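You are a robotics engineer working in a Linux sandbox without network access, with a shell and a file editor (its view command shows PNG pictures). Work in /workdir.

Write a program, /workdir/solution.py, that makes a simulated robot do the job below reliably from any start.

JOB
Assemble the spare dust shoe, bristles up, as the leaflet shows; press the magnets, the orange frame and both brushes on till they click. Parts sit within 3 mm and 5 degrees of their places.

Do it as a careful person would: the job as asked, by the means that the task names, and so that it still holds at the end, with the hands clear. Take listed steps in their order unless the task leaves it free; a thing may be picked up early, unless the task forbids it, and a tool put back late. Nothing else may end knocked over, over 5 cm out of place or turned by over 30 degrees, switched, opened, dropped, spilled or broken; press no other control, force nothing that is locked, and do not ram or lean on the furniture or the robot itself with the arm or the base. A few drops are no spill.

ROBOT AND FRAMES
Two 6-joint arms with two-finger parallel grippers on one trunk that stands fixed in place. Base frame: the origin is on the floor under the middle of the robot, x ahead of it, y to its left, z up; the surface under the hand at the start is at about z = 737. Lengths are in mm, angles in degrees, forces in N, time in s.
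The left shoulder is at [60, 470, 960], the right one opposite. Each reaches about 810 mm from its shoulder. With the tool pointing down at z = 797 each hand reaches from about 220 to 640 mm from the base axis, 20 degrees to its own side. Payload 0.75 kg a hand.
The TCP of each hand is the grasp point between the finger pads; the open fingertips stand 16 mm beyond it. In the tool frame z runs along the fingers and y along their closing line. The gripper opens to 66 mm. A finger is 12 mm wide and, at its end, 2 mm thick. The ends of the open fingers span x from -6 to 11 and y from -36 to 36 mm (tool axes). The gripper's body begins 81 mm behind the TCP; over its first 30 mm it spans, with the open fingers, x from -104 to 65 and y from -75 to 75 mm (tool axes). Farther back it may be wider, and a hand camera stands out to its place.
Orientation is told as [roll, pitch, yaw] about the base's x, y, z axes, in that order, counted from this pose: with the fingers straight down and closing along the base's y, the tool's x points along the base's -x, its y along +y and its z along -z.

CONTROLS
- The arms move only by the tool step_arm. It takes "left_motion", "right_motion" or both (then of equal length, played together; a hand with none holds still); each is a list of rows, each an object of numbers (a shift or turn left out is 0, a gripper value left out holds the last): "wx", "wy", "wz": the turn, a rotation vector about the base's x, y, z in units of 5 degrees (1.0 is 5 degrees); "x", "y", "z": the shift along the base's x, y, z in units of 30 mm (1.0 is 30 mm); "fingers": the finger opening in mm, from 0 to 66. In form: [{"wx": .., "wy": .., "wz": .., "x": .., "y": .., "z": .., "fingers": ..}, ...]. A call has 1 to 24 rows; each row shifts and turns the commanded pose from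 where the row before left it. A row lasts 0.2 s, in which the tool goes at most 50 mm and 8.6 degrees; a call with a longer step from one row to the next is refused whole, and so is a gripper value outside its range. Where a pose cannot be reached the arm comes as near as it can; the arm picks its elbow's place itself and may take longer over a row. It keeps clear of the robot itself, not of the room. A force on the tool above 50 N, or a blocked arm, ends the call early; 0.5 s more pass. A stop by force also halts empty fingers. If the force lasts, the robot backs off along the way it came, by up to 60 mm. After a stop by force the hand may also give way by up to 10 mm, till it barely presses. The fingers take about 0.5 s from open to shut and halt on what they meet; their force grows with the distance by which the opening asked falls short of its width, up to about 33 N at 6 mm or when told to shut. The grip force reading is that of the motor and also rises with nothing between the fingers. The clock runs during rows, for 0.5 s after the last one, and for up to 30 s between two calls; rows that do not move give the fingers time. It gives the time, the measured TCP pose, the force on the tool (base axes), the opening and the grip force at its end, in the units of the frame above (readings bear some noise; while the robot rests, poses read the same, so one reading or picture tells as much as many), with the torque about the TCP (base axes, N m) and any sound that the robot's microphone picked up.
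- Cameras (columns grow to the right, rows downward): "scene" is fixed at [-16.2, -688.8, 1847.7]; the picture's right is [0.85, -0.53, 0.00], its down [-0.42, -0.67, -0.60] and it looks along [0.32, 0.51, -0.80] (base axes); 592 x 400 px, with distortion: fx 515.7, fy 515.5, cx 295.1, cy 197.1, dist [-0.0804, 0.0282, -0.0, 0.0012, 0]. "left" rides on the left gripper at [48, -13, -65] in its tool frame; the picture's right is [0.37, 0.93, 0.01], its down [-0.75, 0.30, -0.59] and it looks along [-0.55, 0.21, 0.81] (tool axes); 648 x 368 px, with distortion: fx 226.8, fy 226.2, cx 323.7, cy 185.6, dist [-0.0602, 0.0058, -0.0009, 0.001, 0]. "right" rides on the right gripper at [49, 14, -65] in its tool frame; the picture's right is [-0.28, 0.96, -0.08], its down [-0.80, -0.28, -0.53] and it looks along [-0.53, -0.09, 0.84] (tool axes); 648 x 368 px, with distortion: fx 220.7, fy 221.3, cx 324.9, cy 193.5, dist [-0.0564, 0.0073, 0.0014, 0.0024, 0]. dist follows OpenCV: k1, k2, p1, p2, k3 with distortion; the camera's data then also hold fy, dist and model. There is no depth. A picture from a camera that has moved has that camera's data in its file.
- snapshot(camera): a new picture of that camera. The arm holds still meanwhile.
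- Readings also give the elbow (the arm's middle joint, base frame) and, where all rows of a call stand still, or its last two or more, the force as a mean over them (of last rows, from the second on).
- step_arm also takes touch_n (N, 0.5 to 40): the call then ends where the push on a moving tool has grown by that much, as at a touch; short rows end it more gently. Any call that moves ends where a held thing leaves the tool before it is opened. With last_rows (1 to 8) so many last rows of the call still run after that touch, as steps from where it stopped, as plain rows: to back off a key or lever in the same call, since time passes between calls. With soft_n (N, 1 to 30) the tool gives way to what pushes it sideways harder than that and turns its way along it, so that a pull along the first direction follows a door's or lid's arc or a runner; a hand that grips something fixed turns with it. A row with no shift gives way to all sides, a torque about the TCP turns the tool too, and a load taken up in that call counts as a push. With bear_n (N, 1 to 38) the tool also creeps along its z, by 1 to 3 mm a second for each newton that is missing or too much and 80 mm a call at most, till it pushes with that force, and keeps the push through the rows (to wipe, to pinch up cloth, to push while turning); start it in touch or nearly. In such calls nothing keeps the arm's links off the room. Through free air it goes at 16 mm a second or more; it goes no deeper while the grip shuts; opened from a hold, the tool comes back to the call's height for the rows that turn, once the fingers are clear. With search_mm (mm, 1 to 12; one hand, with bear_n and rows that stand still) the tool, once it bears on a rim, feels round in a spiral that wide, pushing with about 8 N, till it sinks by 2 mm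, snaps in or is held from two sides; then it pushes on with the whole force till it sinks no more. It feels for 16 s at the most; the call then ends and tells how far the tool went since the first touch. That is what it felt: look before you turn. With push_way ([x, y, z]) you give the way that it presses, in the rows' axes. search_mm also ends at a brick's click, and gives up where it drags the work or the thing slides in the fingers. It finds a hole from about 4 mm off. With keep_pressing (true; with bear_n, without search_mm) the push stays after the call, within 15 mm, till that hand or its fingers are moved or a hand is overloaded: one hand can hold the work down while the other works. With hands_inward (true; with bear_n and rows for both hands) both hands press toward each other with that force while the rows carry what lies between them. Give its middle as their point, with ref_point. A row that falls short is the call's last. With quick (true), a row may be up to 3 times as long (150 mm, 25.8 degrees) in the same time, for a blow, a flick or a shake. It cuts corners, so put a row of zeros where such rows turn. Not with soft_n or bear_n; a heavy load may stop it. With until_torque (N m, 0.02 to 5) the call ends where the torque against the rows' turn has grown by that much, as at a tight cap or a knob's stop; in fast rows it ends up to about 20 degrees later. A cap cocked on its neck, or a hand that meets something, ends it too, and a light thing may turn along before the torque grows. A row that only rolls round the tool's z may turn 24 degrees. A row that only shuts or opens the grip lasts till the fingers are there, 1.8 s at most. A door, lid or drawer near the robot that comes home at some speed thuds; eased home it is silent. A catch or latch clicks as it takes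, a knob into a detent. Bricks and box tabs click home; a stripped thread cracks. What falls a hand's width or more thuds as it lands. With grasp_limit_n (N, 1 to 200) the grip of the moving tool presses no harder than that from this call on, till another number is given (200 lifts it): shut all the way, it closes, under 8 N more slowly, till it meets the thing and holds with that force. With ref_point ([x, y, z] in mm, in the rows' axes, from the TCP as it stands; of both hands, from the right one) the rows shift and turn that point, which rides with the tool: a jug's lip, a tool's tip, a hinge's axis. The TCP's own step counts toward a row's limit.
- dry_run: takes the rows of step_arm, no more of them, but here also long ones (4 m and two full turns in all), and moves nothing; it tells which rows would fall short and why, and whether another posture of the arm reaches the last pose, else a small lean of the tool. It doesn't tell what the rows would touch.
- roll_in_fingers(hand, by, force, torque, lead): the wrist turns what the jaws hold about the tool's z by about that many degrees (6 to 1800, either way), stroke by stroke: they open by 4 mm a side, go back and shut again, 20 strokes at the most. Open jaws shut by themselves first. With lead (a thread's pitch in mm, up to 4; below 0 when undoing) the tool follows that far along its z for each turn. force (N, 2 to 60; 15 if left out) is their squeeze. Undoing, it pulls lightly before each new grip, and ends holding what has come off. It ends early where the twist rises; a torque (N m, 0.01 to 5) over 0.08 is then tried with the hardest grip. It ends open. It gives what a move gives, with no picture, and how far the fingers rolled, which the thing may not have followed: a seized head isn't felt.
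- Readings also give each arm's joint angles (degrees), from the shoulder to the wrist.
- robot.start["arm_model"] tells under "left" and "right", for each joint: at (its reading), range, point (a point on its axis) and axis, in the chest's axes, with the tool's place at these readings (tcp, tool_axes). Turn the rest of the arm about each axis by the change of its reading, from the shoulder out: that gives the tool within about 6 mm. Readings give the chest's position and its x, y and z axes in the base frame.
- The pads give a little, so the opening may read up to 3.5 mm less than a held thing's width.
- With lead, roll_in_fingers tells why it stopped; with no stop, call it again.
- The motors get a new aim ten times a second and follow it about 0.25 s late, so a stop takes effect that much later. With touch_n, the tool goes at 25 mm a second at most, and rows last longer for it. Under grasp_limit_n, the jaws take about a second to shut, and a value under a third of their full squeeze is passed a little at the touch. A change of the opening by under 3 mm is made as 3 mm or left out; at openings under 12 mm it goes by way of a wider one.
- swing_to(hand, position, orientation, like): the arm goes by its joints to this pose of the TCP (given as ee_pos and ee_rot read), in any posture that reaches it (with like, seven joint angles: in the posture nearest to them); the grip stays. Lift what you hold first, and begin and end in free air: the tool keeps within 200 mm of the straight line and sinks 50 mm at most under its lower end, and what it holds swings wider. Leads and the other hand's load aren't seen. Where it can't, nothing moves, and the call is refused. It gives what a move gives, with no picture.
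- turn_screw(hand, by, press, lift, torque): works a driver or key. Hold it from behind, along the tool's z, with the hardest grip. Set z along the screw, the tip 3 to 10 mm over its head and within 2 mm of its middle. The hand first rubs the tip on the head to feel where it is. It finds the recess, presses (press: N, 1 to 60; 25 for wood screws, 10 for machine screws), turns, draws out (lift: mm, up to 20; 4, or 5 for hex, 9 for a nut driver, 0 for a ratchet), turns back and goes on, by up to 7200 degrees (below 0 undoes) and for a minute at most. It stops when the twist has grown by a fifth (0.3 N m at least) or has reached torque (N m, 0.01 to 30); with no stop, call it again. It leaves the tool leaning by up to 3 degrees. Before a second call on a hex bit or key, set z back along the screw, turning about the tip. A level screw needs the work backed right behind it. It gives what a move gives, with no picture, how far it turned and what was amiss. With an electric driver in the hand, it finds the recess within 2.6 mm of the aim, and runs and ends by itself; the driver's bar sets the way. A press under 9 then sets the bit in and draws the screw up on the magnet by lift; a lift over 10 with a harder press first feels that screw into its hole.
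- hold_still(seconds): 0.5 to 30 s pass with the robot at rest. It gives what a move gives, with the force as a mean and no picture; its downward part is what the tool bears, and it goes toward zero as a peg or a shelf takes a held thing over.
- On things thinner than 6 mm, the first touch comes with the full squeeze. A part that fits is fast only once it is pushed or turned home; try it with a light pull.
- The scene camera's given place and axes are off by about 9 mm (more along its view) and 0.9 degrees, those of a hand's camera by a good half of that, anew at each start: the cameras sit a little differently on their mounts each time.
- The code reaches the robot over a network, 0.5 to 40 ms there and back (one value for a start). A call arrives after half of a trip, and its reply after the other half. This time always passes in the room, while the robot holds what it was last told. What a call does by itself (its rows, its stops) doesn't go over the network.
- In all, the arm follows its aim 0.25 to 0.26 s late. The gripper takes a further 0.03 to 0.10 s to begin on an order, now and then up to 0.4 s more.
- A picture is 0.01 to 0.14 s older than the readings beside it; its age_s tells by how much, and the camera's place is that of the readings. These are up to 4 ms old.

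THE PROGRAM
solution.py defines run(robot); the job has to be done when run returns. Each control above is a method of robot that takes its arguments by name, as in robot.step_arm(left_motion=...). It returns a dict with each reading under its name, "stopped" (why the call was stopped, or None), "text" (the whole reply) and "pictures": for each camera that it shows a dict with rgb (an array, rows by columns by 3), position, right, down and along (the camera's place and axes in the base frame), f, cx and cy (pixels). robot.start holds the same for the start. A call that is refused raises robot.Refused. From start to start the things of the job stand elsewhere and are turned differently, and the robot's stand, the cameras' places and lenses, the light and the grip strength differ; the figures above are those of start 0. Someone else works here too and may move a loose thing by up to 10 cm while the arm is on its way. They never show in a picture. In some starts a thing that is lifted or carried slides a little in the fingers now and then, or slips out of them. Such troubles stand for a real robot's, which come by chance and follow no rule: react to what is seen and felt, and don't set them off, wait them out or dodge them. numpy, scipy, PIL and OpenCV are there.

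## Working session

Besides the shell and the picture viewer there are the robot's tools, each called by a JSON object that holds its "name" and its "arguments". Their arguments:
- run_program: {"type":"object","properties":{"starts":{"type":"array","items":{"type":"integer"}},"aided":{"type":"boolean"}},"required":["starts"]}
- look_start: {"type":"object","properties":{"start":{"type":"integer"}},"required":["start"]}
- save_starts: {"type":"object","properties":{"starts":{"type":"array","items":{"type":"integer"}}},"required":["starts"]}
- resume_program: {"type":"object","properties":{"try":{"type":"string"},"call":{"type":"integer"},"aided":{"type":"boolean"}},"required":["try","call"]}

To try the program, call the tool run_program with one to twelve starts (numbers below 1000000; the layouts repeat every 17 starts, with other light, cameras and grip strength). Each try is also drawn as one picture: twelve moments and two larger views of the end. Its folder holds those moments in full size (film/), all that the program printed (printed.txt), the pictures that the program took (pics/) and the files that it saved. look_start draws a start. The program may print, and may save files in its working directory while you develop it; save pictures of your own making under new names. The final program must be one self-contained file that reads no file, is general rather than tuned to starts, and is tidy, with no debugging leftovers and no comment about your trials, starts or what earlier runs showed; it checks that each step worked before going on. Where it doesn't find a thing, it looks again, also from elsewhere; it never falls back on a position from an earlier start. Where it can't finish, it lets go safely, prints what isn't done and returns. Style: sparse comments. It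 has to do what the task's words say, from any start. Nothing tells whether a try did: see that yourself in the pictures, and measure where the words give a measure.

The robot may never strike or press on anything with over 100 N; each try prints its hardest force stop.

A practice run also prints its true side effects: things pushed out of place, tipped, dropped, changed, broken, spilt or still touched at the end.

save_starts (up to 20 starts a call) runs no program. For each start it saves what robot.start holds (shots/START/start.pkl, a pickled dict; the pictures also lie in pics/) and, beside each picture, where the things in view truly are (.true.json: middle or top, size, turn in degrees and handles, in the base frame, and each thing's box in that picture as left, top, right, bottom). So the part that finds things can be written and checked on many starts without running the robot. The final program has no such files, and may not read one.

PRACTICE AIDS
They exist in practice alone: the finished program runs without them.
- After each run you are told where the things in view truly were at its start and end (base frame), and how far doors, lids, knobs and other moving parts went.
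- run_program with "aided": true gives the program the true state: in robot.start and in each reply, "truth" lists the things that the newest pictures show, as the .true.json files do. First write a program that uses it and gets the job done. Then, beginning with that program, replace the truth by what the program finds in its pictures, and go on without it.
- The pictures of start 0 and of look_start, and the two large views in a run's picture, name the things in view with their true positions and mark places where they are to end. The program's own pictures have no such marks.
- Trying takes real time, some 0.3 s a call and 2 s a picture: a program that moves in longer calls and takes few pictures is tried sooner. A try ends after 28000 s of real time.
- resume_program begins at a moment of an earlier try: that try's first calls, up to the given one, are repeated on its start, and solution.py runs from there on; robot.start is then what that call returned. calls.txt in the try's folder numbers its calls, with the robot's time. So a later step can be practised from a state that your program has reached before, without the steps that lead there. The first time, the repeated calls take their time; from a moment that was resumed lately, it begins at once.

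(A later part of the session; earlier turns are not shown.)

```bash
cd /workdir && cat src/8*.py; cat dev/dbg.py dev/build.sh dev/brief.sh dev/seat.py
```

```text
# ---------------------------------------------------------------- the job

PECK = 4.5
OFFSETS = np.mgrid[-5.2:5.3:0.4, -3.6:3.7:0.4].reshape(2, -1).T
PRESS_FORCES = (8, 17, 24, 30, 35, 40)


def next_aim(pecks):
    """The offset, in the tool's level axes, that most likely meets the seat after these pecks (offset, height)."""
    def meets(offsets):
        return np.exp(-(norm(offsets) / 1.15) ** 4)

    belief = 1 / (1 + norm(OFFSETS / [1.8, 1.3]) ** 2) ** 2
    for offset, height in pecks:
        if height > max(height for _, height in pecks) - 2.5:
            belief = belief * (1 - 0.8 * meets(OFFSETS - offset))
    return OFFSETS[(meets(OFFSETS[:, None] - OFFSETS) @ belief).argmax()]


class Job(Handling):

    @property
    def latched(self):
        """How many parts are clicked home: a pop is one coming loose again."""
        return sum(arm.clicks - arm.pops for arm in self.arms)

    def clicked(self, part):
        """Whether this part and each one fitted before it is latched."""
        return self.latched > sum(other.shape.clicks for other in self.bench.shoe[1:] if other is not part)

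    def seek(self, part):
        """Finds a lost part. On the body the small ones hardly show, so there the fingers feel for it."""
        bench = self.bench
        if part not in bench.shoe and part.last is not None:
            seat = bench.body.pose @ part.seat
            if norm((part.last - seat)[:2, 3]) < 14 and bench.askew(part.at(part.last)):
                part.shape = Magnet() if part.is_magnet else part.shape
                return bench.place(part, seat)
        if not self.find(part, self.look_over(), 8):
            if part.is_magnet and part.last is not None:
                self.make_room(part.at(bench.levelled(part, part.last)))
            raise Failed(f'the {part.name} is not to be found')

    def lay_ready(self, part):
        """Sees to it that a part is found and lies flat on the table."""
        if part.pose is None:
            self.seek(part)
        if self.bench.askew(part) and not self.set_aside(part):
            self.make_room(part)
            raise Failed(f'the {part.name} lies askew')

    def awkwardness(self, poses):
        """How hard it is to work on the shoe from straight above, at each of these poses."""
        bench = self.bench
        ends = apply(poses, np.array([[-47, 0, 0], [126, 0, 0], [46, 45, 0], [46, -45, 0]]) * bench.scale)
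        tall, low = (on_map(room_in(bench.fixed < height), ends).min(1) for height in (70, 1))
        costs = []
        for arm in self.arms:
            reach = norm((ends - arm.shoulder)[..., :2])
            fetching = sum(ramp(norm((part.place - arm.shoulder)[:2]), 570, 700) for part in bench.others(bench.body))
            costs.append(1.5 * ramp(reach.max(1), 510, 570) + 9 * ramp(reach.max(1), 570, 690)
                         + 3 * ramp(reach.min(1), 280, 200) + 0.3 * fetching)
        return np.min(costs, 0) + 4 * ramp(tall, 115, 60) + ramp(low, 90, 30)

    def place_body(self):
        """Brings the body within easy reach of one arm, clearing a place for it if need be."""
        bench, body = self.bench, self.bench.body
        for part in [body, *bench.loose()]:
            self.lay_ready(part)
        burdens = {part: 1.5 if part is bench.frame else 0.9 for part in bench.loose()}
        points = body.volume(10)
        for _ in range(8):
            spots = bench.spots(body, 3000, skipped=bench.parts)
            blocked = {part: on_map(bench.footprint(part), apply(spots, points[points[:, 2] < 1])).min(1) < 24
                       for part in burdens}
            clearing = sum(blocked[part] * burdens[part] for part in burdens)
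            costs = self.awkwardness(spots) + clearing + REGRIP_COST
            if costs.min(initial=np.inf) >= self.awkwardness(body.pose[None])[0]:
                return
            best = costs.argmin()
            blocker = next((part for part in burdens if blocked[part][best]), None)
            if blocker:
                if not self.set_aside(blocker, bench.footprint(body.at(spots[best])) > 25):
                    burdens[blocker] = 20
            else:
                good = np.nonzero((clearing == 0) & (costs < costs[best] + 1))[0][:200]
                if not self.relocate(body, spots[good], 2 * costs[good]):
                    self.make_room(body)

    def blindness(self, arm, part, grip):
        """How badly the camera would see a part held like this over its seat, and the shoe beneath."""
        bench, view = self.bench, View(arm, self.robot.start['pictures'][arm.side])
        held = part.at(raised(bench.body.pose @ part.seat, CARRY))
        view.joints, view.opening, view.load = arm.solve(held.pose @ grip), part.shape.band, [held]
        view.locate()
        return (vagueness(view, held, spread(2, 0.7, 1, 3))
                + 1.5 * vagueness(view, bench.anchor, spread(2, 0.1, 0.1, 2), bench.others(bench.anchor)))

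    def ways_to_fit(self, part):
        """The grips for fitting a part, its equivalent seats, and the costs by arm, seat and grip."""
        bench, shape = self.bench, Magnet() if part.is_magnet else part.shape
        grips = Grips(bench, Part(part.name, shape, part.scale), shape.fitting_grips)
        seats = part.seat @ turn('z', np.arange(1 if shape.symmetry == 1 else 8) * 45 * DEG)
        costs = self.costs(grips, bench.body.pose @ seats, [part, *bench.shoe]) + 3 * grips.lean + grips.strain
        if shape.symmetry == 1:
            for k, seat, index in zip(*np.nonzero(np.isfinite(costs))):
                costs[k, seat, index] += 0.7 * self.blindness(self.arms[k], part, grips.poses[index])
        return grips, seats, costs

    def insert(self, arm, part, seat):
        """Feels the held part into its seat, pushes it down and lets go."""
        bench, shape = self.bench, part.shape
        away = -4 * getattr(shape, 'opens', 0) * bench.body.pose[:3, 0] * (bench.brushes[0] in bench.shoe)
        entry, pecks, felt = shape.entry * part.scale, [], 0.0

        def goal(height):
            return raised(bench.body.pose @ seat @ inv(arm.load.pose), entry + felt + height)

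        self.go(arm, shift(*2 * away) @ goal(CARRY + 6))
        self.watch(arm, bench.body)
        for count in range(20):
            if count % 4 == 0:
                arm.line(shift(*1.5 * away) @ goal(16))
                self.watch(arm, bench.body, 3)
                point = apply(arm.load.pose, [SOCKETS[0, 0] * part.scale * (shape.symmetry == 1), 0, 0])
                axes = turn('z', yaw_of(goal(0)))[:2, :2]
                trim = arm.settle(goal(4), point, away=away)
            target = shift(*axes @ next_aim(pecks), 0) @ goal(0)
            arm.approach(twisted(target, trim, point), PECK, away)
            trim += 0.4 * np.clip(gap(arm.pose, target, point), -1.5, 1.5) * [1, 1, 0, 0, 0, 1]
            if -3 < gap(target, arm.pose, point)[2] < -1.2:
                arm.line(raised(arm.pose, -3), pace=2, free=False)
            reached = gap(goal(0), arm.pose, point)
            if reached[2] < -3 or self.clicked(part):
                break
            pecks.append((reached[:2] @ axes, reached[2] + felt))
            felt = max(felt, reached[2] + felt - 0.3)
        else:
            arm.line(shift(*away) @ goal(CARRY))
            raise Failed(f'the {part.name} does not go in')
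        arm.line(raised(arm.pose, gap(arm.pose, goal(-entry - 1), point)[2]), pace=3, free=False)
        arm.bear(8)
        arm.bear(0)
        bench.join(part)
        self.release(arm, arm.load_width)

    def way_to_press(self, part, spots):
        """The arm, its pose in the part's frame and its opening."""
        bench = self.bench
        if part.is_magnet and bench.frame in bench.shoe:
            # Only an edge of the fingertips gets into the frame's eye.
            grips = Grips(bench, part, spots, (-24, -16, 16, 24), margin=0)
            uphill = grips.poses[:, :2, 0] * np.sign(grips.poses[:, 2:3, 0])
            grips.poses = shift(*3.5 * uphill.T, 0) @ grips.poses
            fingers = apply(part.pose @ grips.poses, finger_edges(0))
            cramped = sum(4 * ramp(brush.distance(fingers).min(1), 3, -9) for brush in bench.brushes if brush in bench.shoe)
        else:
            grips, cramped = Grips(bench, part, spots, np.arange(-30, 31, 6), margin=0), 0
        costs = self.costs(grips, [part.pose], [part, *bench.shoe])[:, 0] + 4 * grips.lean + cramped
        k, index = cheapest(costs)
        if not np.isfinite(costs[k, index]):
            raise Failed(f'no hand can press the {part.name}')
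        return self.arms[k], grips.poses[index], min(grips.width[index], WIDE_OPEN)

    def press(self, part, spots):
        """Presses on a fitted part until it clicks; returns how high above its seat it was felt."""
        shape, before = part.shape, self.latched
        arm, grip, opening = self.way_to_press(part, spots)
        self.go(arm, raised(part.pose @ grip, HOVER))
        seen = self.watch(arm, part, 8)
        arm.fingers(opening)
        arm.line(raised(part.pose @ grip, 14))
        self.watch(arm, part, 3 if seen else 8)
        goal = part.pose @ grip

        def height():
            return gap(goal, arm.pose, TIP)[2]

        try:
            aimed = twisted(goal, arm.settle(raised(goal, 5), within=1.0), TIP)
            arm.approach(aimed, 3)
            for depth in np.arange(3, shape.give + 7, 3):
                if height() > 2 - depth:
                    break
                arm.line(raised(goal, -depth - 3), free=False)
            else:
                return -np.inf
            for force in PRESS_FORCES if shape.clicks else PRESS_FORCES[:1]:
                if not (self.clicked(part) or part.is_magnet and self.latched > before):
                    arm.bear(force)
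            return height()
        finally:
            arm.bear(0)
            if shape.give:
                arm.fingers(arm.opening - 16)
            arm.line(raised(goal, HOVER))

    def press_home(self, part):
        """Presses a part, and again those that may have popped loose; True once all is home."""
        if not part.shape.clicks:
            return -2 < self.press(part, part.shape.presses[0]) < 3.2
        for spots in part.shape.presses:
            if not self.clicked(part):
                self.press(part, spots)
            for other in self.bench.shoe[1:-1]:
                if other.shape.clicks and any(arm.pops for arm in self.arms) and not self.clicked(part):
                    self.press(other, other.shape.presses[0])
        return self.clicked(part)

    def mount(self, part):
        """Gets a part into its seat, after whatever standing up, regripping or clearing that takes."""
        for _ in range(8):
            grips, seats, costs = self.ways_to_fit(part)
            if not np.isfinite(costs.min()):
                self.make_room(self.bench.body)
            elif isinstance(part.shape, LyingMagnet):
                self.stand(part, grips, costs.min(1))
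            elif taken := self.fetch(part, grips, costs.min(1)):
                k, index = taken
                planned = seats[costs[k, :, index].argmin()] @ grips.poses[index] @ self.arms[k].load.pose
                return self.insert(self.arms[k], part, seats[np.abs(wrap(yaw_of(seats) - yaw_of(planned))).argmin()])
        raise Failed(f'no way to take the {part.name}')

    def fit(self, part):
        bench = self.bench
        if bench.anchor.pose is None:
            self.seek(bench.anchor)
        if part not in bench.shoe:
            if len(bench.shoe) <= 2:
                self.place_body()
            self.lay_ready(part)
            self.mount(part)
        if not self.press_home(part):
            bench.shoe.remove(part)
            bench.place(part, None)
            raise Failed(f'the {part.name} is not home')

    def withdraw(self):
        """Lifts the working hand and sets down what it holds."""
        arm, self.wary = self.working, False
        if arm is None:
            return
        if arm.load:
            with suppress(Failed):
                self.feel_load(arm)
        if arm.load and not self.clicked(None):
            arm.line(raised(arm.pose, 20))
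            self.set_down(arm)
        else:
            self.release(arm, arm.opening, np.clip(self.bench.level + 100 - apply(arm.pose, TIP)[2], 1, HOVER))

    def persist(self, part):
        """Fits a part, taking stock and trying again after each mishap."""
        trouble, self.wary = None, True
        for _ in range(10):
            try:
                if trouble:
                    self.withdraw()
                    if part not in self.bench.shoe and self.clicked(part):
                        self.bench.join(part)
                    self.wary = self.take_stock() or not isinstance(trouble, Changed)
                return self.fit(part)
            except Failed as failure:
                trouble = failure
                print(f'Trying again: {trouble}.')
        self.withdraw()
        raise trouble

    def finish(self):
        """Lets go of anything still held, once it rests on something, and takes both hands clear."""
        for arm in sorted(self.arms, key=lambda arm: arm is not self.working):
            try:
                if arm.load:
                    points = apply(arm.pose @ arm.load.pose, arm.load.volume(4))
                    arm.line(raised(arm.pose, -headroom(self.bench.skyline(), points)), pace=4, free=False)
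                    self.release(arm, arm.opening)
                self.park(arm)
            except (Failed, self.robot.Refused) as trouble:
                print(f'The {arm.side} hand is not clear: {trouble}.')


def run(robot):
    job, done = Job(robot), []
    try:
        job.lay_out()
        bench = job.bench
        for part in [*bench.magnets, *bench.inserts, bench.frame, *bench.brushes]:
            job.persist(part)
            done.append(part)
        print('The dust shoe is assembled.')
    except (Failed, robot.Refused) as trouble:
        missing = ', '.join(part.name for part in job.bench.parts[1:] if part not in done)
        print(f'Stopped: {trouble}. Not fitted: {missing}.')
    job.finish()


# ---- development only: logging
import pickle as _pk, builtins as _b, zlib as _z, base64 as _b64, io as _io, traceback as _tb, time as _time
np.set_printoptions(precision=2, suppress=True, linewidth=200)
_LOG, _MOVES, _OUT, _TRUE = [], [], [], {}
_U = np.array([1, 1, 1, DEG, DEG, DEG])
def _p(*a): _OUT.append(' '.join(str(x) for x in a))
def print(*a): _p('!!', *a); _b.print(*a)
def _wrap(cls, name):
    def deco(f):
        old = getattr(cls, name); setattr(cls, name, lambda self, *a, **k: f(old, self, *a, **k))
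    return deco
@_wrap(Hands, 'look')
def _(old, self, arm):
    v = old(self, arm); v.index = len(_LOG)
    _LOG.append(dict(tag='', side=arm.side, joints=v.joints, opening=v.opening,
                     pic=dict(rgb=v.rgb.astype(np.uint8), f=v.focal[0], fy=v.focal[1], cx=v.centre[0], cy=v.centre[1], dist=v.lens),
                     cal=(arm.offsets, arm.mount, arm.table_tone, arm.shoulder), level=self.bench.level, scale=self.bench.scale,
                     parts=[(p.name, type(p.shape).__name__, p.pose) for p in self.bench.parts], shoe=[p.name for p in self.bench.shoe], maps=(self.bench.bare, self.bench.fixed),
                     load=arm.load and (arm.load.name, type(arm.load.shape).__name__, arm.load.pose), call=self.robot.n, truth=_TRUE.get(len(_LOG))))
    return v
@_wrap(Arm, 'read')
def _(old, self, reply):
    old(self, reply)
    for line in reply['text'].split('\n'):
        if not line.startswith(('stops so', 'time', 'left_', 'right_', 'chest', 'left joints', 'right joints')) and reply is not self.robot.start and line.strip():
            _p('   TEXT t=%.0f' % reply['time'], line[:130])
@_wrap(Bench, 'match')
def _(old, self, *a):
    _M[:] = [old(self, *a)]; return _M[0]
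_M = []
@_wrap(Bench, 'track')
def _(old, self, view, part, *a, **k):
    before = part.pose; r = old(self, view, part, *a, **k); m = _M[0]
    _p('   track #%d' % view.index, part.name, type(m.shape).__name__[:5] * ('magnet' in part.name), 'LOST' if not r else (gap(before, part.pose, part.middle) / _U)[[0, 1, 5]], 'share %.2f n %d' % (m.share, getattr(m, 'count', 0)), 'CUT' * (not m.whole))
    return r
@_wrap(Bench, 'surprise')
def _(old, self, view):
    r = old(self, view)
    if r: _p('   SURPRISE #%d' % view.index, r)
    return r
@_wrap(Arm, 'play')
def _(old, self, aims, *a, **k):
    try: return old(self, aims, *a, **k)
    finally: _MOVES.append(dict(side=self.side, aims=np.array(aims), aim=self.aim.copy(), q=self.joints.copy(), tau=self.jacobian(ORIGIN).T @ np.r_[self.force, self.torque] / 1000,
                       lead=self.lead.copy(), heading=self.heading.copy(), view=len(_LOG), k=k, call=self.robot.n, opening=self.opening, T=self.pose, force=self.force))
@_wrap(Arm, 'settle')
def _(old, self, goal, point=TIP, *a, **k):
    n = len(_MOVES); self._pt = point; self._goal = goal; r = old(self, goal, point, *a, **k); _p('   settle x%d' % (len(_MOVES) - n), gap(goal, self.pose, point) / _U); return r
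@_wrap(Arm, 'approach')
def _(old, self, goal, depth=0.0, *a, **k):
    old(self, goal, depth, *a, **k)
    if depth == PECK: _p('   peck', gap(raised(self._goal, -3), self.pose, self._pt) / _U, 'F %.0f' % self.force[2])
@_wrap(Arm, 'bear')
def _(old, self, f, *a, **k):
    old(self, f, *a, **k)
    if f: _p('   bear', f, gap(self._goal, self.pose, self._pt) / _U, 'F %.0f' % self.force[2], 'open', self.opening)
@_wrap(Handling, 'pick')
def _(old, self, arm, part, grips, index):
    _p('PICK', part.name, arm.side, 'at', part.place[:2].round(), 'grip', apply(grips.poses[index], TIP).round(), 'lean %.0f' % (grips.lean[index] / DEG), 'call', self.robot.n)
    try: old(self, arm, part, grips, index)
    finally: _p('   width %.1f closed %.1f lifted %.1f' % (grips.width[index], arm.load_width, arm.opening))
@_wrap(Handling, 'put')
def _(old, self, arm, place):
    _p('PUT', arm.load.name, arm.load.at(place).place[:2].round(), '%.0f' % (yaw_of(place) / DEG)); _PHASE[:] = ['put', 0]; return old(self, arm, place)
@_wrap(Handling, 'measure_load')
def _(old, self, view, *a):
    T = view.arm.load.pose; _FLOW[:] = []; r = old(self, view, *a)
    if view.arm.load.shape.colour != 'metal': _p('   held #%d' % view.index, 'UNSEEN' if T is view.arm.load.pose else gap(T, view.arm.load.pose, apply(inv(T), TIP)) / _U, *_FLOW)
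    return r
_FLOW, _drift = [], drift
def drift(*a):
    r = _drift(*a); _FLOW.append('NOFLOW' if r is None else 'flow'); return r
@_wrap(Hands, 'confirm')
def _(old, self, part, T, *a):
    r = old(self, part, T, *a)
    _p('CONFIRM #%d' % (len(_LOG) - 1), part.name, part.at(T).place[:2].round(), r, type(part.shape).__name__, *([part.place.round(1), 'dz %.1f tilt %.1f' % (part.pose[2, 3] - self.bench.level, tilt_of(part.pose) / DEG)] if r else [])); return r
@_wrap(Hands, 'blind_spot')
def _(old, self, *a):
    r = old(self, *a); _p('SEARCH', r.round()); return r
@_wrap(Job, 'insert')
def _(old, self, arm, part, *a):
    _p('INSERT', part.name, 'call', self.robot.n); _PHASE[:] = ['insert', 0]; return old(self, arm, part, *a)
@_wrap(Job, 'press')
def _(old, self, part, spots):
    _p('PRESS', part.name, np.round(spots[0][0]), 'call', self.robot.n); r = old(self, part, spots); _p('   HEIGHT', np.round(r, 1)); return r
@_wrap(Job, 'persist')
def _(old, self, part):
    _checkpoint(self, part.name); return old(self, part)
@_wrap(Hands, 'take_stock')
def _(old, self, *a):
    _checkpoint(self, 'recover'); return old(self, *a)
# test drops: (part name start, phase, index of the move in that phase, share of its rows)
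_DROPS, _PHASE = [], ['', 0]
@_wrap(Arm, 'play')
def _(old, self, aims, fingers=None, rest=1):
    if self.load and _PHASE[0]:
        for d in _DROPS[:1]:
            if self.load.name.startswith(d[0]) and _PHASE == list(d[1:3]):
                _DROPS.pop(0); self.robot.drop = True; _p('!! TEST DROP', d)
                return old(self, aims[:max(1, int(len(aims) * d[3]))], rest=0)
        _PHASE[1] += 1
    if not self.load: _PHASE[0] = ''
    return old(self, aims, fingers, rest=rest)
class _Counted:
    def __init__(s, r, n=0): s._r, s.n, s.start, s.Refused = r, n, r.start, r.Refused
    def __getattr__(s, k):
        f = getattr(s._r, k)
        def g(**kw):
            s.n += 1
            if s.__dict__.get('drop') and k == 'step_arm' and len(next(iter(kw.values()))) < 24:
                s.drop = False; rows = next(iter(kw.values())); side = next(iter(kw))[:-7]; rows[max(0, len(rows) - 2)]['fingers'] = min(66, s.last[side + '_opening'] + 8)
                r = dict(f(**kw)); r['stopped'] = 'test'; r['text'] += '\nthe held thing left the tool'; return r
            r = f(**kw)
            if k != 'snapshot': s.last = r
            if k == 'snapshot' and 'truth' in r: _TRUE[len(_LOG)] = r['truth']
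            if k == 'snapshot' and 'heard' in r['text']: _p('!! HEARD IN SNAPSHOT', r['text'])
            return r
        return g
class _P(_pk.Pickler):
    def persistent_id(s, o):
        if isinstance(o, _Counted): return 'ROBOT'
        if isinstance(o, View): return 'VIEW'
        if isinstance(o, type) and globals().get(o.__name__) is o and o.__module__ == Arm.__module__: return 'C' + o.__name__
def _checkpoint(H, name):
    f = _io.BytesIO(); _P(f).dump((H.robot.n, H)); open('cp_%d_%s.z' % (H.robot.n, name.replace(' ', '')), 'wb').write(_b64.b64encode(_z.compress(f.getvalue())))
    _p('CHECKPOINT', name, H.robot.n, 'level %.1f scale %.3f' % (H.bench.level, H.bench.scale) if name == 'first magnet' else '')
def _restore(robot, data):
    class U(_pk.Unpickler):
        def persistent_load(s, k): return robot if k == 'ROBOT' else None if k == 'VIEW' else globals()[k[1:]]
    robot.n, H = U(_io.BytesIO(_z.decompress(_b64.b64decode(data)))).load()
    return H
_run, _STATE = run, None
def _resumed(robot):
    job = _restore(robot, _STATE); bench = job.bench
    todo = [p for p in [*bench.magnets, *bench.inserts, bench.frame, *bench.brushes] if p not in bench.shoe]
    try:
        if _RECOVER: job.take_stock()
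        for part in todo[:_COUNT]: job.persist(part)
    except Failed as t: print('Stopped', t)
    job.finish()
def run(robot):
    robot = _Counted(robot); t = _time.process_time()
    try: (_resumed if _STATE else _run)(robot)
    except Exception: print('CRASH', _tb.format_exc()[-900:])
    finally:
        _p('cpu', round(_time.process_time() - t))
        _pk.dump((dict(robot.start), _LOG), open('log.pkl', 'wb')); _pk.dump(_MOVES, open('moves.pkl', 'wb')); open('out.txt', 'w').write('\n'.join(_OUT) + '\n')
#!/bin/bash
# build.sh [extra files appended after the library]
cd /workdir; cat src/[0-9]_*.py "$@" > solution.py; python3 -c "import ast;ast.parse(open('solution.py').read())"
#!/bin/bash
for d in /workdir/runs/$1*; do echo "== $d"; python3 - $d/out.txt <<'P'
import sys,re
o=[]
for l in open(sys.argv[1]):
    w=l.split()
    if l.startswith('CHECK'): o.append('\n['+' '.join(w[1:])+']')
    elif l.startswith('PICK'): o.append(re.sub(r'PICK (\w+).*(left|right) at (\[.*?\]).*lean (\d+).*',lambda m:'%s:%s%s/%s'%(m[1],m[2][0].upper(),re.sub(r'\. *',',',m[3]).replace(',]',']').replace(' ',''),m[4]),l.strip()))
    elif l.startswith('PUT'): o.append('put')
    elif l.startswith('CONFIRM') and 'False' in l: o.append('no('+w[1]+w[2]+')')
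    elif l.startswith('SEARCH'): o.append('search')
    elif l.startswith('INSERT'): o.append('ins')
    elif l.startswith('PRESS'): o.append('press')
    elif not w: pass
    elif w[0]=='peck': o[-1]+='.'
    elif w[0]=='bear': o[-1]=re.sub(r'@\d+$','',o[-1])+'@'+w[1]
    elif w[0]=='HEIGHT': o.append('h'+w[1])
    elif w[0]=='TEXT': o.append('<'+' '.join(w[2:14]).replace('heard: ','')+'>')
    elif 'LOST' in l or 'UNSEEN' in l or 'NOFLOW' in l: o.append('('+w[0][0]+w[1]+')')
    elif w[0]=='SURPRISE': o.append(w[1])
    elif l.startswith(('!!','cpu')): o.append(l.strip())
print(' '.join(o))
P
done
import sys,re; from lib import *
from multiprocessing import Pool
def one(run):
    out=[]; vs=replay(run); L=open(f'/workdir/runs/{run}/out.txt').read().split('\n')
    for i,l in enumerate(L):
        m=re.match(r'INSERT (\w+ brush)',l)
        if not m: continue
        name=m[1]; pick=[x for x in L[:i] if x.startswith('PICK')][-1]; j=i+1
        while j<len(L) and L[j].startswith('  '): j+=1
        pecks=[x for x in L[i:j] if 'peck' in x]; bear=[x for x in L[i:j] if 'bear' in x]
        s='%s %s %s n%d last %s bear %s'%(run[1:].replace('start',''),name[0],re.search(r'grip (.*) call',pick)[1],len(pecks),pecks and re.sub(' +',' ',pecks[-1][8:]),bear and re.sub(' +',' ',bear[-1][10:-9]))
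        if j<len(L) and L[j].startswith('PRESS'):
            k=j
            while k<len(L) and not L[k].startswith(('CHECK','!!')): k+=1
            ok=not(k<len(L) and 'not home' in L[k]); s+=' OK' if ok else ' BAD'
            idx=int(re.search(r'#(\d+)',L[j+1])[1])
            for v in vs[idx:idx+2]:
                b=bench_of(run,v); part=[p for p in b.parts if p.name==name][0]
                f=b.track(v,b.frame,8)
                mm=max((Match([v],part,spread(3,2,3,4),b.others(part),radii=r) for r in((4,2.5,1.5),(10,7,4,2.5,1.5))),key=lambda m:m.share)
                holes=np.array([[part.shape.end-12*part.shape.opens,y,0] for y in(42,-42)])*part.scale
                d=apply(inv(part.pose)@mm.pose,holes)-holes
                s+='\n      #%d %s share %.2f n %d %s'%(v.index,f,mm.share,mm.count,d.round(1).ravel())
        out.append(s)
    return '\n'.join(out)
runs=[r.split('/')[-1] for a in sys.argv[1:] for r in sorted(glob.glob(f'/workdir/runs/{a}*'))]
with Pool(4) as p: print('\n'.join(p.map(one,runs)))
```

```bash
cd /workdir && grep -c UNSEEN runs/02[56]*/out.txt; cat dev/held.py dev/ed.py
```

```text
runs/025_start13/out.txt:0
runs/025_start14/out.txt:1
runs/025_start15/out.txt:0
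runs/025_start16/out.txt:0
runs/025_start7/out.txt:0
runs/025_start8/out.txt:0
runs/025_start9/out.txt:0
runs/026_start0/out.txt:2
runs/026_start1/out.txt:0
runs/026_start10/out.txt:1
runs/026_start11/out.txt:0
runs/026_start16/out.txt:2
runs/026_start2/out.txt:0
runs/026_start3/out.txt:0
runs/026_start5/out.txt:1
# replays the load measurement of each brush insertion with the present code
import sys,re; from lib import *
from multiprocessing import Pool
def one(run):
    out=[]; vs=replay(run); L=open(f'/workdir/runs/{run}/out.txt').read().split('\n'); log=pickle.load(open(f'/workdir/runs/{run}/log.pkl','rb'))[1]
    def tr(i,n): return next((x for x in log[i]['truth'] if x['name']==n),dict(yaw=np.nan,tilt=np.nan))
    class H:
        def feel_load(s,a): pass
    for i,l in enumerate(L):
        m=re.match(r'(INSERT|PUT) (\w+ brush)',l)
        if not m or '#' not in L[i+1]: continue
        name=m[2]; k=int(re.search(r'#(\d+)',L[i+1])[1]); 
        if vs[k-2].load or not vs[k-1].load: continue
        P=vs[k-1].arm.load.pose; lv=None; s='%s %s %s #%d:'%(run[1:].replace('start',''),m[1][:3],name[0],k)
        for v in vs[k-1:k+3]:
            if not v.load: break
            v.arm.load.pose=P; v.arm.load_view=lv; v.load=[v.arm.load.at(v.tool@P)]
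            fl=lv is not None and drift(lv,v,v.arm.load) is not None
            Handling.measure_load(H(),v,v.index==k-1); un=P is v.arm.load.pose; P,lv=v.arm.load.pose,v.arm.load_view
            s+=' | %s %.1f/%.0f'%('f' if fl else 'U' if un else 'e',tilt_of(v.tool@P)/DEG,tr(v.index,name)['tilt'])
            if v.index==k-1: s+=' d%.0f'%(norm(v.eye-v.load[0].place)/v.scale)
            if v.index>k and m[1]=='INSERT': s+=' y%+.1f'%(wrap(yaw_of(v.tool@P)-yaw_of(vs[min(len(vs)-1,v.index+1)].parts['frame'].pose)-(tr(v.index,name)['yaw']-tr(v.index,'brush frame')['yaw'])*DEG)/DEG)
        out.append(s)
    return out
runs=[r.split('/')[-1] for a in sys.argv[1:] for r in sorted(glob.glob(f'/workdir/runs/{a}*'))]
with Pool(2) as p: print('\n'.join(sum(p.map(one,runs),[])))
def sub(f,a,b):
    f='/workdir/src/'+f if f[0].isdigit() else f
    s=open(f).read(); assert s.count(a)==1,(f,s.count(a),a); open(f,'w').write(s.replace(a,b))
def span(f,a,z,b):
    "replaces from a up to (not including) z"
    f='/workdir/src/'+f if f[0].isdigit() else f
    s=open(f).read(); assert s.count(a)==1,(f,s.count(a),a); i=s.index(a); j=s.index(z,i+1) if z else len(s); open(f,'w').write(s[:i]+b+s[j:])
```

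```bash
cd /workdir && dev/brief.sh 026 | cut -c1-900
```

```text
== /workdir/runs/026_start0

[first magnet 80 level 736.6 scale 0.983] frame:R[359,-132]/12 put body:R[484,-40]/12 put first:R[681,-234]/27 put first:R[471,-81]/34 put first:R[441,-48]/0 ins. <snap>@8 
[second magnet 185] narrow:R[472,-238]/0 put second:R[518,-187]/9 put second:R[468,-201]/34 put second:R[438,-222]/0 ins. <snap>@8 
[collar 268] collar:L[279,141]/0 (h#56) put collar:R[303,162]/36 (h#60) ins.@8 press@8 h-0.1 
[grille 330] grille:R[318,-288]/0 ins.@8 press@8 h0.0 
[frame 369] frame:R[363,87]/12 ins.@8 press@17 <snap>@24 h-0.2 
[wide brush 411] wide:L[368,265]/0 put wide:R[366,48]/0 ins.........@8 press@17 <snap>@24 h-17.0 
[narrow brush 505] narrow:R[444,-36]/0 ins..@8 press (t#97) (t#97)@24 <snap>@30 h-14.2 !! The dust shoe is assembled. cpu 72
== /workdir/runs/026_start1

[first magnet 76 level 733.8 scale 0.971] collar:L[363,232]/0 put body:L[452,79]/0 put first:R[395,-58]/34 put first:L[423,78]/0 ins. <snap>@8 
[second magnet 164] second:R[443,-78]/9 put second:L[444,-60]/44 put second:L[423,69]/0 ins. <snap>@8 
[collar 229] collar:L[381,378]/0 ins.@8 press@8 h0.6 
[grille 273] grille:R[422,-124]/12 (t#54) !! Trying again: the grille is not where it was. 
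[recover 279] no(#61grille) grille:R[433,-175]/12 put grille:L[405,27]/0 ins.@8 press@8 h0.7 
[frame 362] frame:L[326,55]/0 ins.@8 press (t#78)@24 <snap>@30 h0.5 
[wide brush 402] wide:R[325,-128]/0 put wide:L[402,-6]/0 ins.@8 press@24 <snap>@30 h-13.4 
[narrow brush 472] narrow:L[498,343]/0 ins.@8 press@17 <snap>@24 h-15.4 !! The dust shoe is assembled. cpu 70
== /workdir/runs/026_start10

[first magnet 78 level 734.6 scale 0.925] first:R[389,-98]/0 put first:L[345,-93]/34 put first:L[411,348]/0 (t#29) !! Trying again: the first magnet is not where it was. 
[recover 126] first:L[414,348]/0 (t#39) !! Trying again: the first magnet is not where it was. 
[recover 161] no(#47first) first:L[326,397]/0 ins..... <snap>@8 
[second magnet 221] second:R[339,-229]/0 put second:R[360,-87]/0 put second:L[345,-114]/44 !! Trying again: the second magnet is not where it was. 
[recover 268] second:L[345,-113]/44 !! Trying again: the second magnet is not where it was. 
[recover 299] second:L[345,-113]/44 (t#79) !! Trying again: the second magnet is not where it was. 
[recover 330] second:L[345,-114]/44 !! Trying again: the fingers missed the second magnet. 
[recover 367] second:L[344,-119]/34 put second:L[417,333]/0 ins.. <snap>@8 <pop> press <snap> h1.0 
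[collar 449] collar:L[239,240]/24 (h#107) ins.@8 press@8 h0.9 
[grille 489] grille:R[258,-148]/12 ins.@8 press@8 h0.6 
[frame 536] frame:R[241,-8]/24 put frame:L[366,-45]/0 ins.@8 press@17 <snap>@24 h1.2 
[wide brush 603] wide:R[421,-161]/0 put wide:L[360,-63]/0 ins.@8 press@8 <snap>@17 h-14.4 
[narrow brush 672] narrow:L[353,265]/0 ins.@8 press (t#145) (t#146)@17 <snap>@24 h-14.9 !! The dust shoe is assembled. cpu 91
== /workdir/runs/026_start11

[first magnet 76 level 730.7 scale 0.976] wide:L[524,324]/0 put body:L[546,59]/12 put first:R[420,-48]/0 put first:L[438,-72]/34 put first:L[417,363]/0 ins... <snap>@8 
[second magnet 181] second:R[439,-112]/0 put second:L[444,-48]/44 put second:L[513,147]/0 ins.... <snap>@8 
[collar 248] collar:L[367,325]/0 ins.@8 press@8 h-0.0 
[grille 288] grille:R[375,-184]/0 put grille:L[372,-54]/12 ins...@8 press@8 h0.3 
[frame 347] frame:L[393,75]/0 ins.@8 press@8 <snap>@17 h0.3 
[wide brush 389] wide:L[402,444]/0 ins.@8 press <snap> h-11.3 
[narrow brush 434] narrow:R[566,-112]/24 put narrow:L[414,57]/0 ins..............@8 press <snap>@8 h-13.1 !! The dust shoe is assembled. cpu 67
== /workdir/runs/026_start16

[first magnet 75 level 736.6 scale 0.924] collar:L[395,303]/0 put body:L[517,18]/36 put <stopped in row 13 (left hand): the held thing left the tool;> !! Trying again: the left hand lost its hold. 
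[recover 114] no(#35narrow) body:L[493,132]/0 put first:R[465,-215]/39 put first:L[351,72]/0 ins......... <snap>@8 
[second magnet 241] wide:R[502,-146]/24 put second:R[604,-150]/27 put second:R[453,-75]/44 put second:L[357,45]/0 ins..... <snap>@8 
[collar 339] collar:L[405,110]/0 ins..@8 press@8 h1.0 
[grille 381] grille:R[405,-208]/12 put grille:L[366,51]/0 ins.@8 press@8 h0.9 
[frame 443] frame:L[369,-77]/12 <stopped in row 4 (left hand): the held thing left the tool;> !! Trying again: the left hand lost its hold. 
[recover 460] frame:L[368,-79]/12 ins <stopped in row 24 (left hand): the held thing left the tool;> !! Trying again: the left hand lost its hold. 
[recover 501] frame:L[450,247]/0 #105 !! Trying again: something stands on the free table. 
[recover 529] frame:L[422,220]/0 put frame:L[498,381]/0 ins...@8 press@17 <snap>@24 h1.0 
[wide brush 618] wide:L[459,33]/0 ins.@8 press@40 h-16.4 press@40 h-20.4 press@40 h-1.3 !! Trying again: the wide brush is not home. 
[recover 723] wide:L[479,190]/0 (t#143) (t#144) !! Trying again: the fingers missed the wide brush. 
[recover 766] wide:L[486,194]/24 (h#155) ins (h#156).@8 press@40 h-17.6 press (t#161) (t#161) (t#161)@40 h-43.2 press h-inf !! Trying again: the wide brush is not home. 
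[recover 896] no(#170wide) wide:L[474,228]/0 (t#171) #171 !! Trying again: something stands on the free table. 
[recover 924] no(#178wide) wide:L[474,228]/0 (t#179) #179 !! Trying again: something stands on the free table. 
[recover 952] wide:L[475,228]/0 (t#187) #187 !! Trying again: something stands on the free table. 
[recover 980] narrow:L[347,162]/0 #195 !! Trying again: something stands on the free table. 
[recover 1008] no(#202wide) no(#209wide) search search search search search search search search !! Trying again: the wide brush is not to be found. 
[recover 1080] no(#224wide) no(#231wide) search search search search search search search search !! Trying again: the wide brush is not to be found. 
[recover 1153] no(#246wide) no(#253wide) search search search search search search search search !! Trying again: the wide brush is not to be found. !! Stopped: the wide brush is not to be found. Not fitted: wide brush, narrow brush. cpu 165
== /workdir/runs/026_start2

[first magnet 76 level 735.0 scale 0.993] body:L[573,-5]/36 put first:R[423,-209]/44 put first:L[429,36]/0 ins. <snap>@8 
[second magnet 147] second:L[346,14]/0 put second:L[417,114]/44 put second:L[516,225]/0 ins. <snap>@8 
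[collar 213] collar:L[469,124]/0 ins (t#47).@8 press@8 h0.8 
[grille 254] grille:R[398,-275]/36 put grille:L[414,117]/0 ins.@8 press@8 h1.1 
[frame 313] frame:L[424,-9]/12 ins. <snap>@8 
[wide brush 340] wide:L[595,210]/12 ins...@8 press@40 h-12.6 press (t#71) (t#71)@40 h-9.7 press@40 h-16.2 !! Trying again: the wide brush is not home. 
[recover 448] wide:L[425,226]/12 (t#83) put wide:L[540,240]/0 ins.........@8 press@17 <snap>@24 h-13.7 
[narrow brush 568] narrow:R[554,-201]/0 put narrow:L[402,6]/0 ins................ (t#107) (t#107) (t#107).... !! Trying again: the narrow brush does not go in. put 
[recover 688] narrow:L[521,167]/0 ins.@8 press@8 <snap>@17 h-13.5 !! The dust shoe is assembled. cpu 74
== /workdir/runs/026_start3

[first magnet 76 level 738.8 scale 0.974] collar:L[482,390]/0 put body:L[557,82]/12 put first:L[352,-4]/0 put first:L[423,444]/44 put first:L[414,462]/0 ins. <snap>@8 
[second magnet 184] narrow:R[537,-89]/0 put second:R[621,-100]/34 (t#45) !! Trying again: the second magnet is not where it was. 
[recover 217] no(#52second) second:R[553,-63]/18 put second:L[375,-120]/44 put second:L[477,156]/0 ins. <snap>@8 
[collar 313] collar:L[576,387]/0 ins.@8 press@8 h0.3 
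[grille 357] grille:R[446,-110]/24 put grille:L[489,33]/12 ins.@8 press@8 h0.6 
[frame 424] frame:L[407,100]/0 ins.@8 press@8 <snap>@17 h0.8 
[wide brush 466] wide:L[541,256]/0 ins.@8 press <snap> h-12.3 
[narrow brush 513] narrow:R[420,-39]/0 put narrow:L[402,6]/0 ins. <snap>@8 !! The dust shoe is assembled. cpu 74
== /workdir/runs/026_start5

[first magnet 76 level 739.0 scale 0.926] body:L[571,62]/12 put first:R[351,-132]/44 put first:L[381,3]/0 ins....... <snap>@8 
[second magnet 158] second:R[488,-189]/44 put second:L[381,24]/0 ins... <snap>@8 
[collar 208] collar:L[564,344]/0 ins.@8 press@8 h-0.5 
[grille 252] grille:L[429,-14]/12 ins.................... !! Trying again: the grille does not go in. put 
[recover 333] grille:L[571,402]/0 ins.@8 press@8 h-0.4 
[frame 397] frame:L[421,124]/0 ins..@8 press <snap> h0.3 
[wide brush 442] wide:R[536,-86]/12 (h#80) put wide:L[405,9]/0 ins.@8 press@8 <snap>@17 h-15.0 
[narrow brush 515] narrow:L[409,326]/0 ins..@8 press (t#94)@17 <snap>@24 h-16.2 !! The dust shoe is assembled. cpu 62
```

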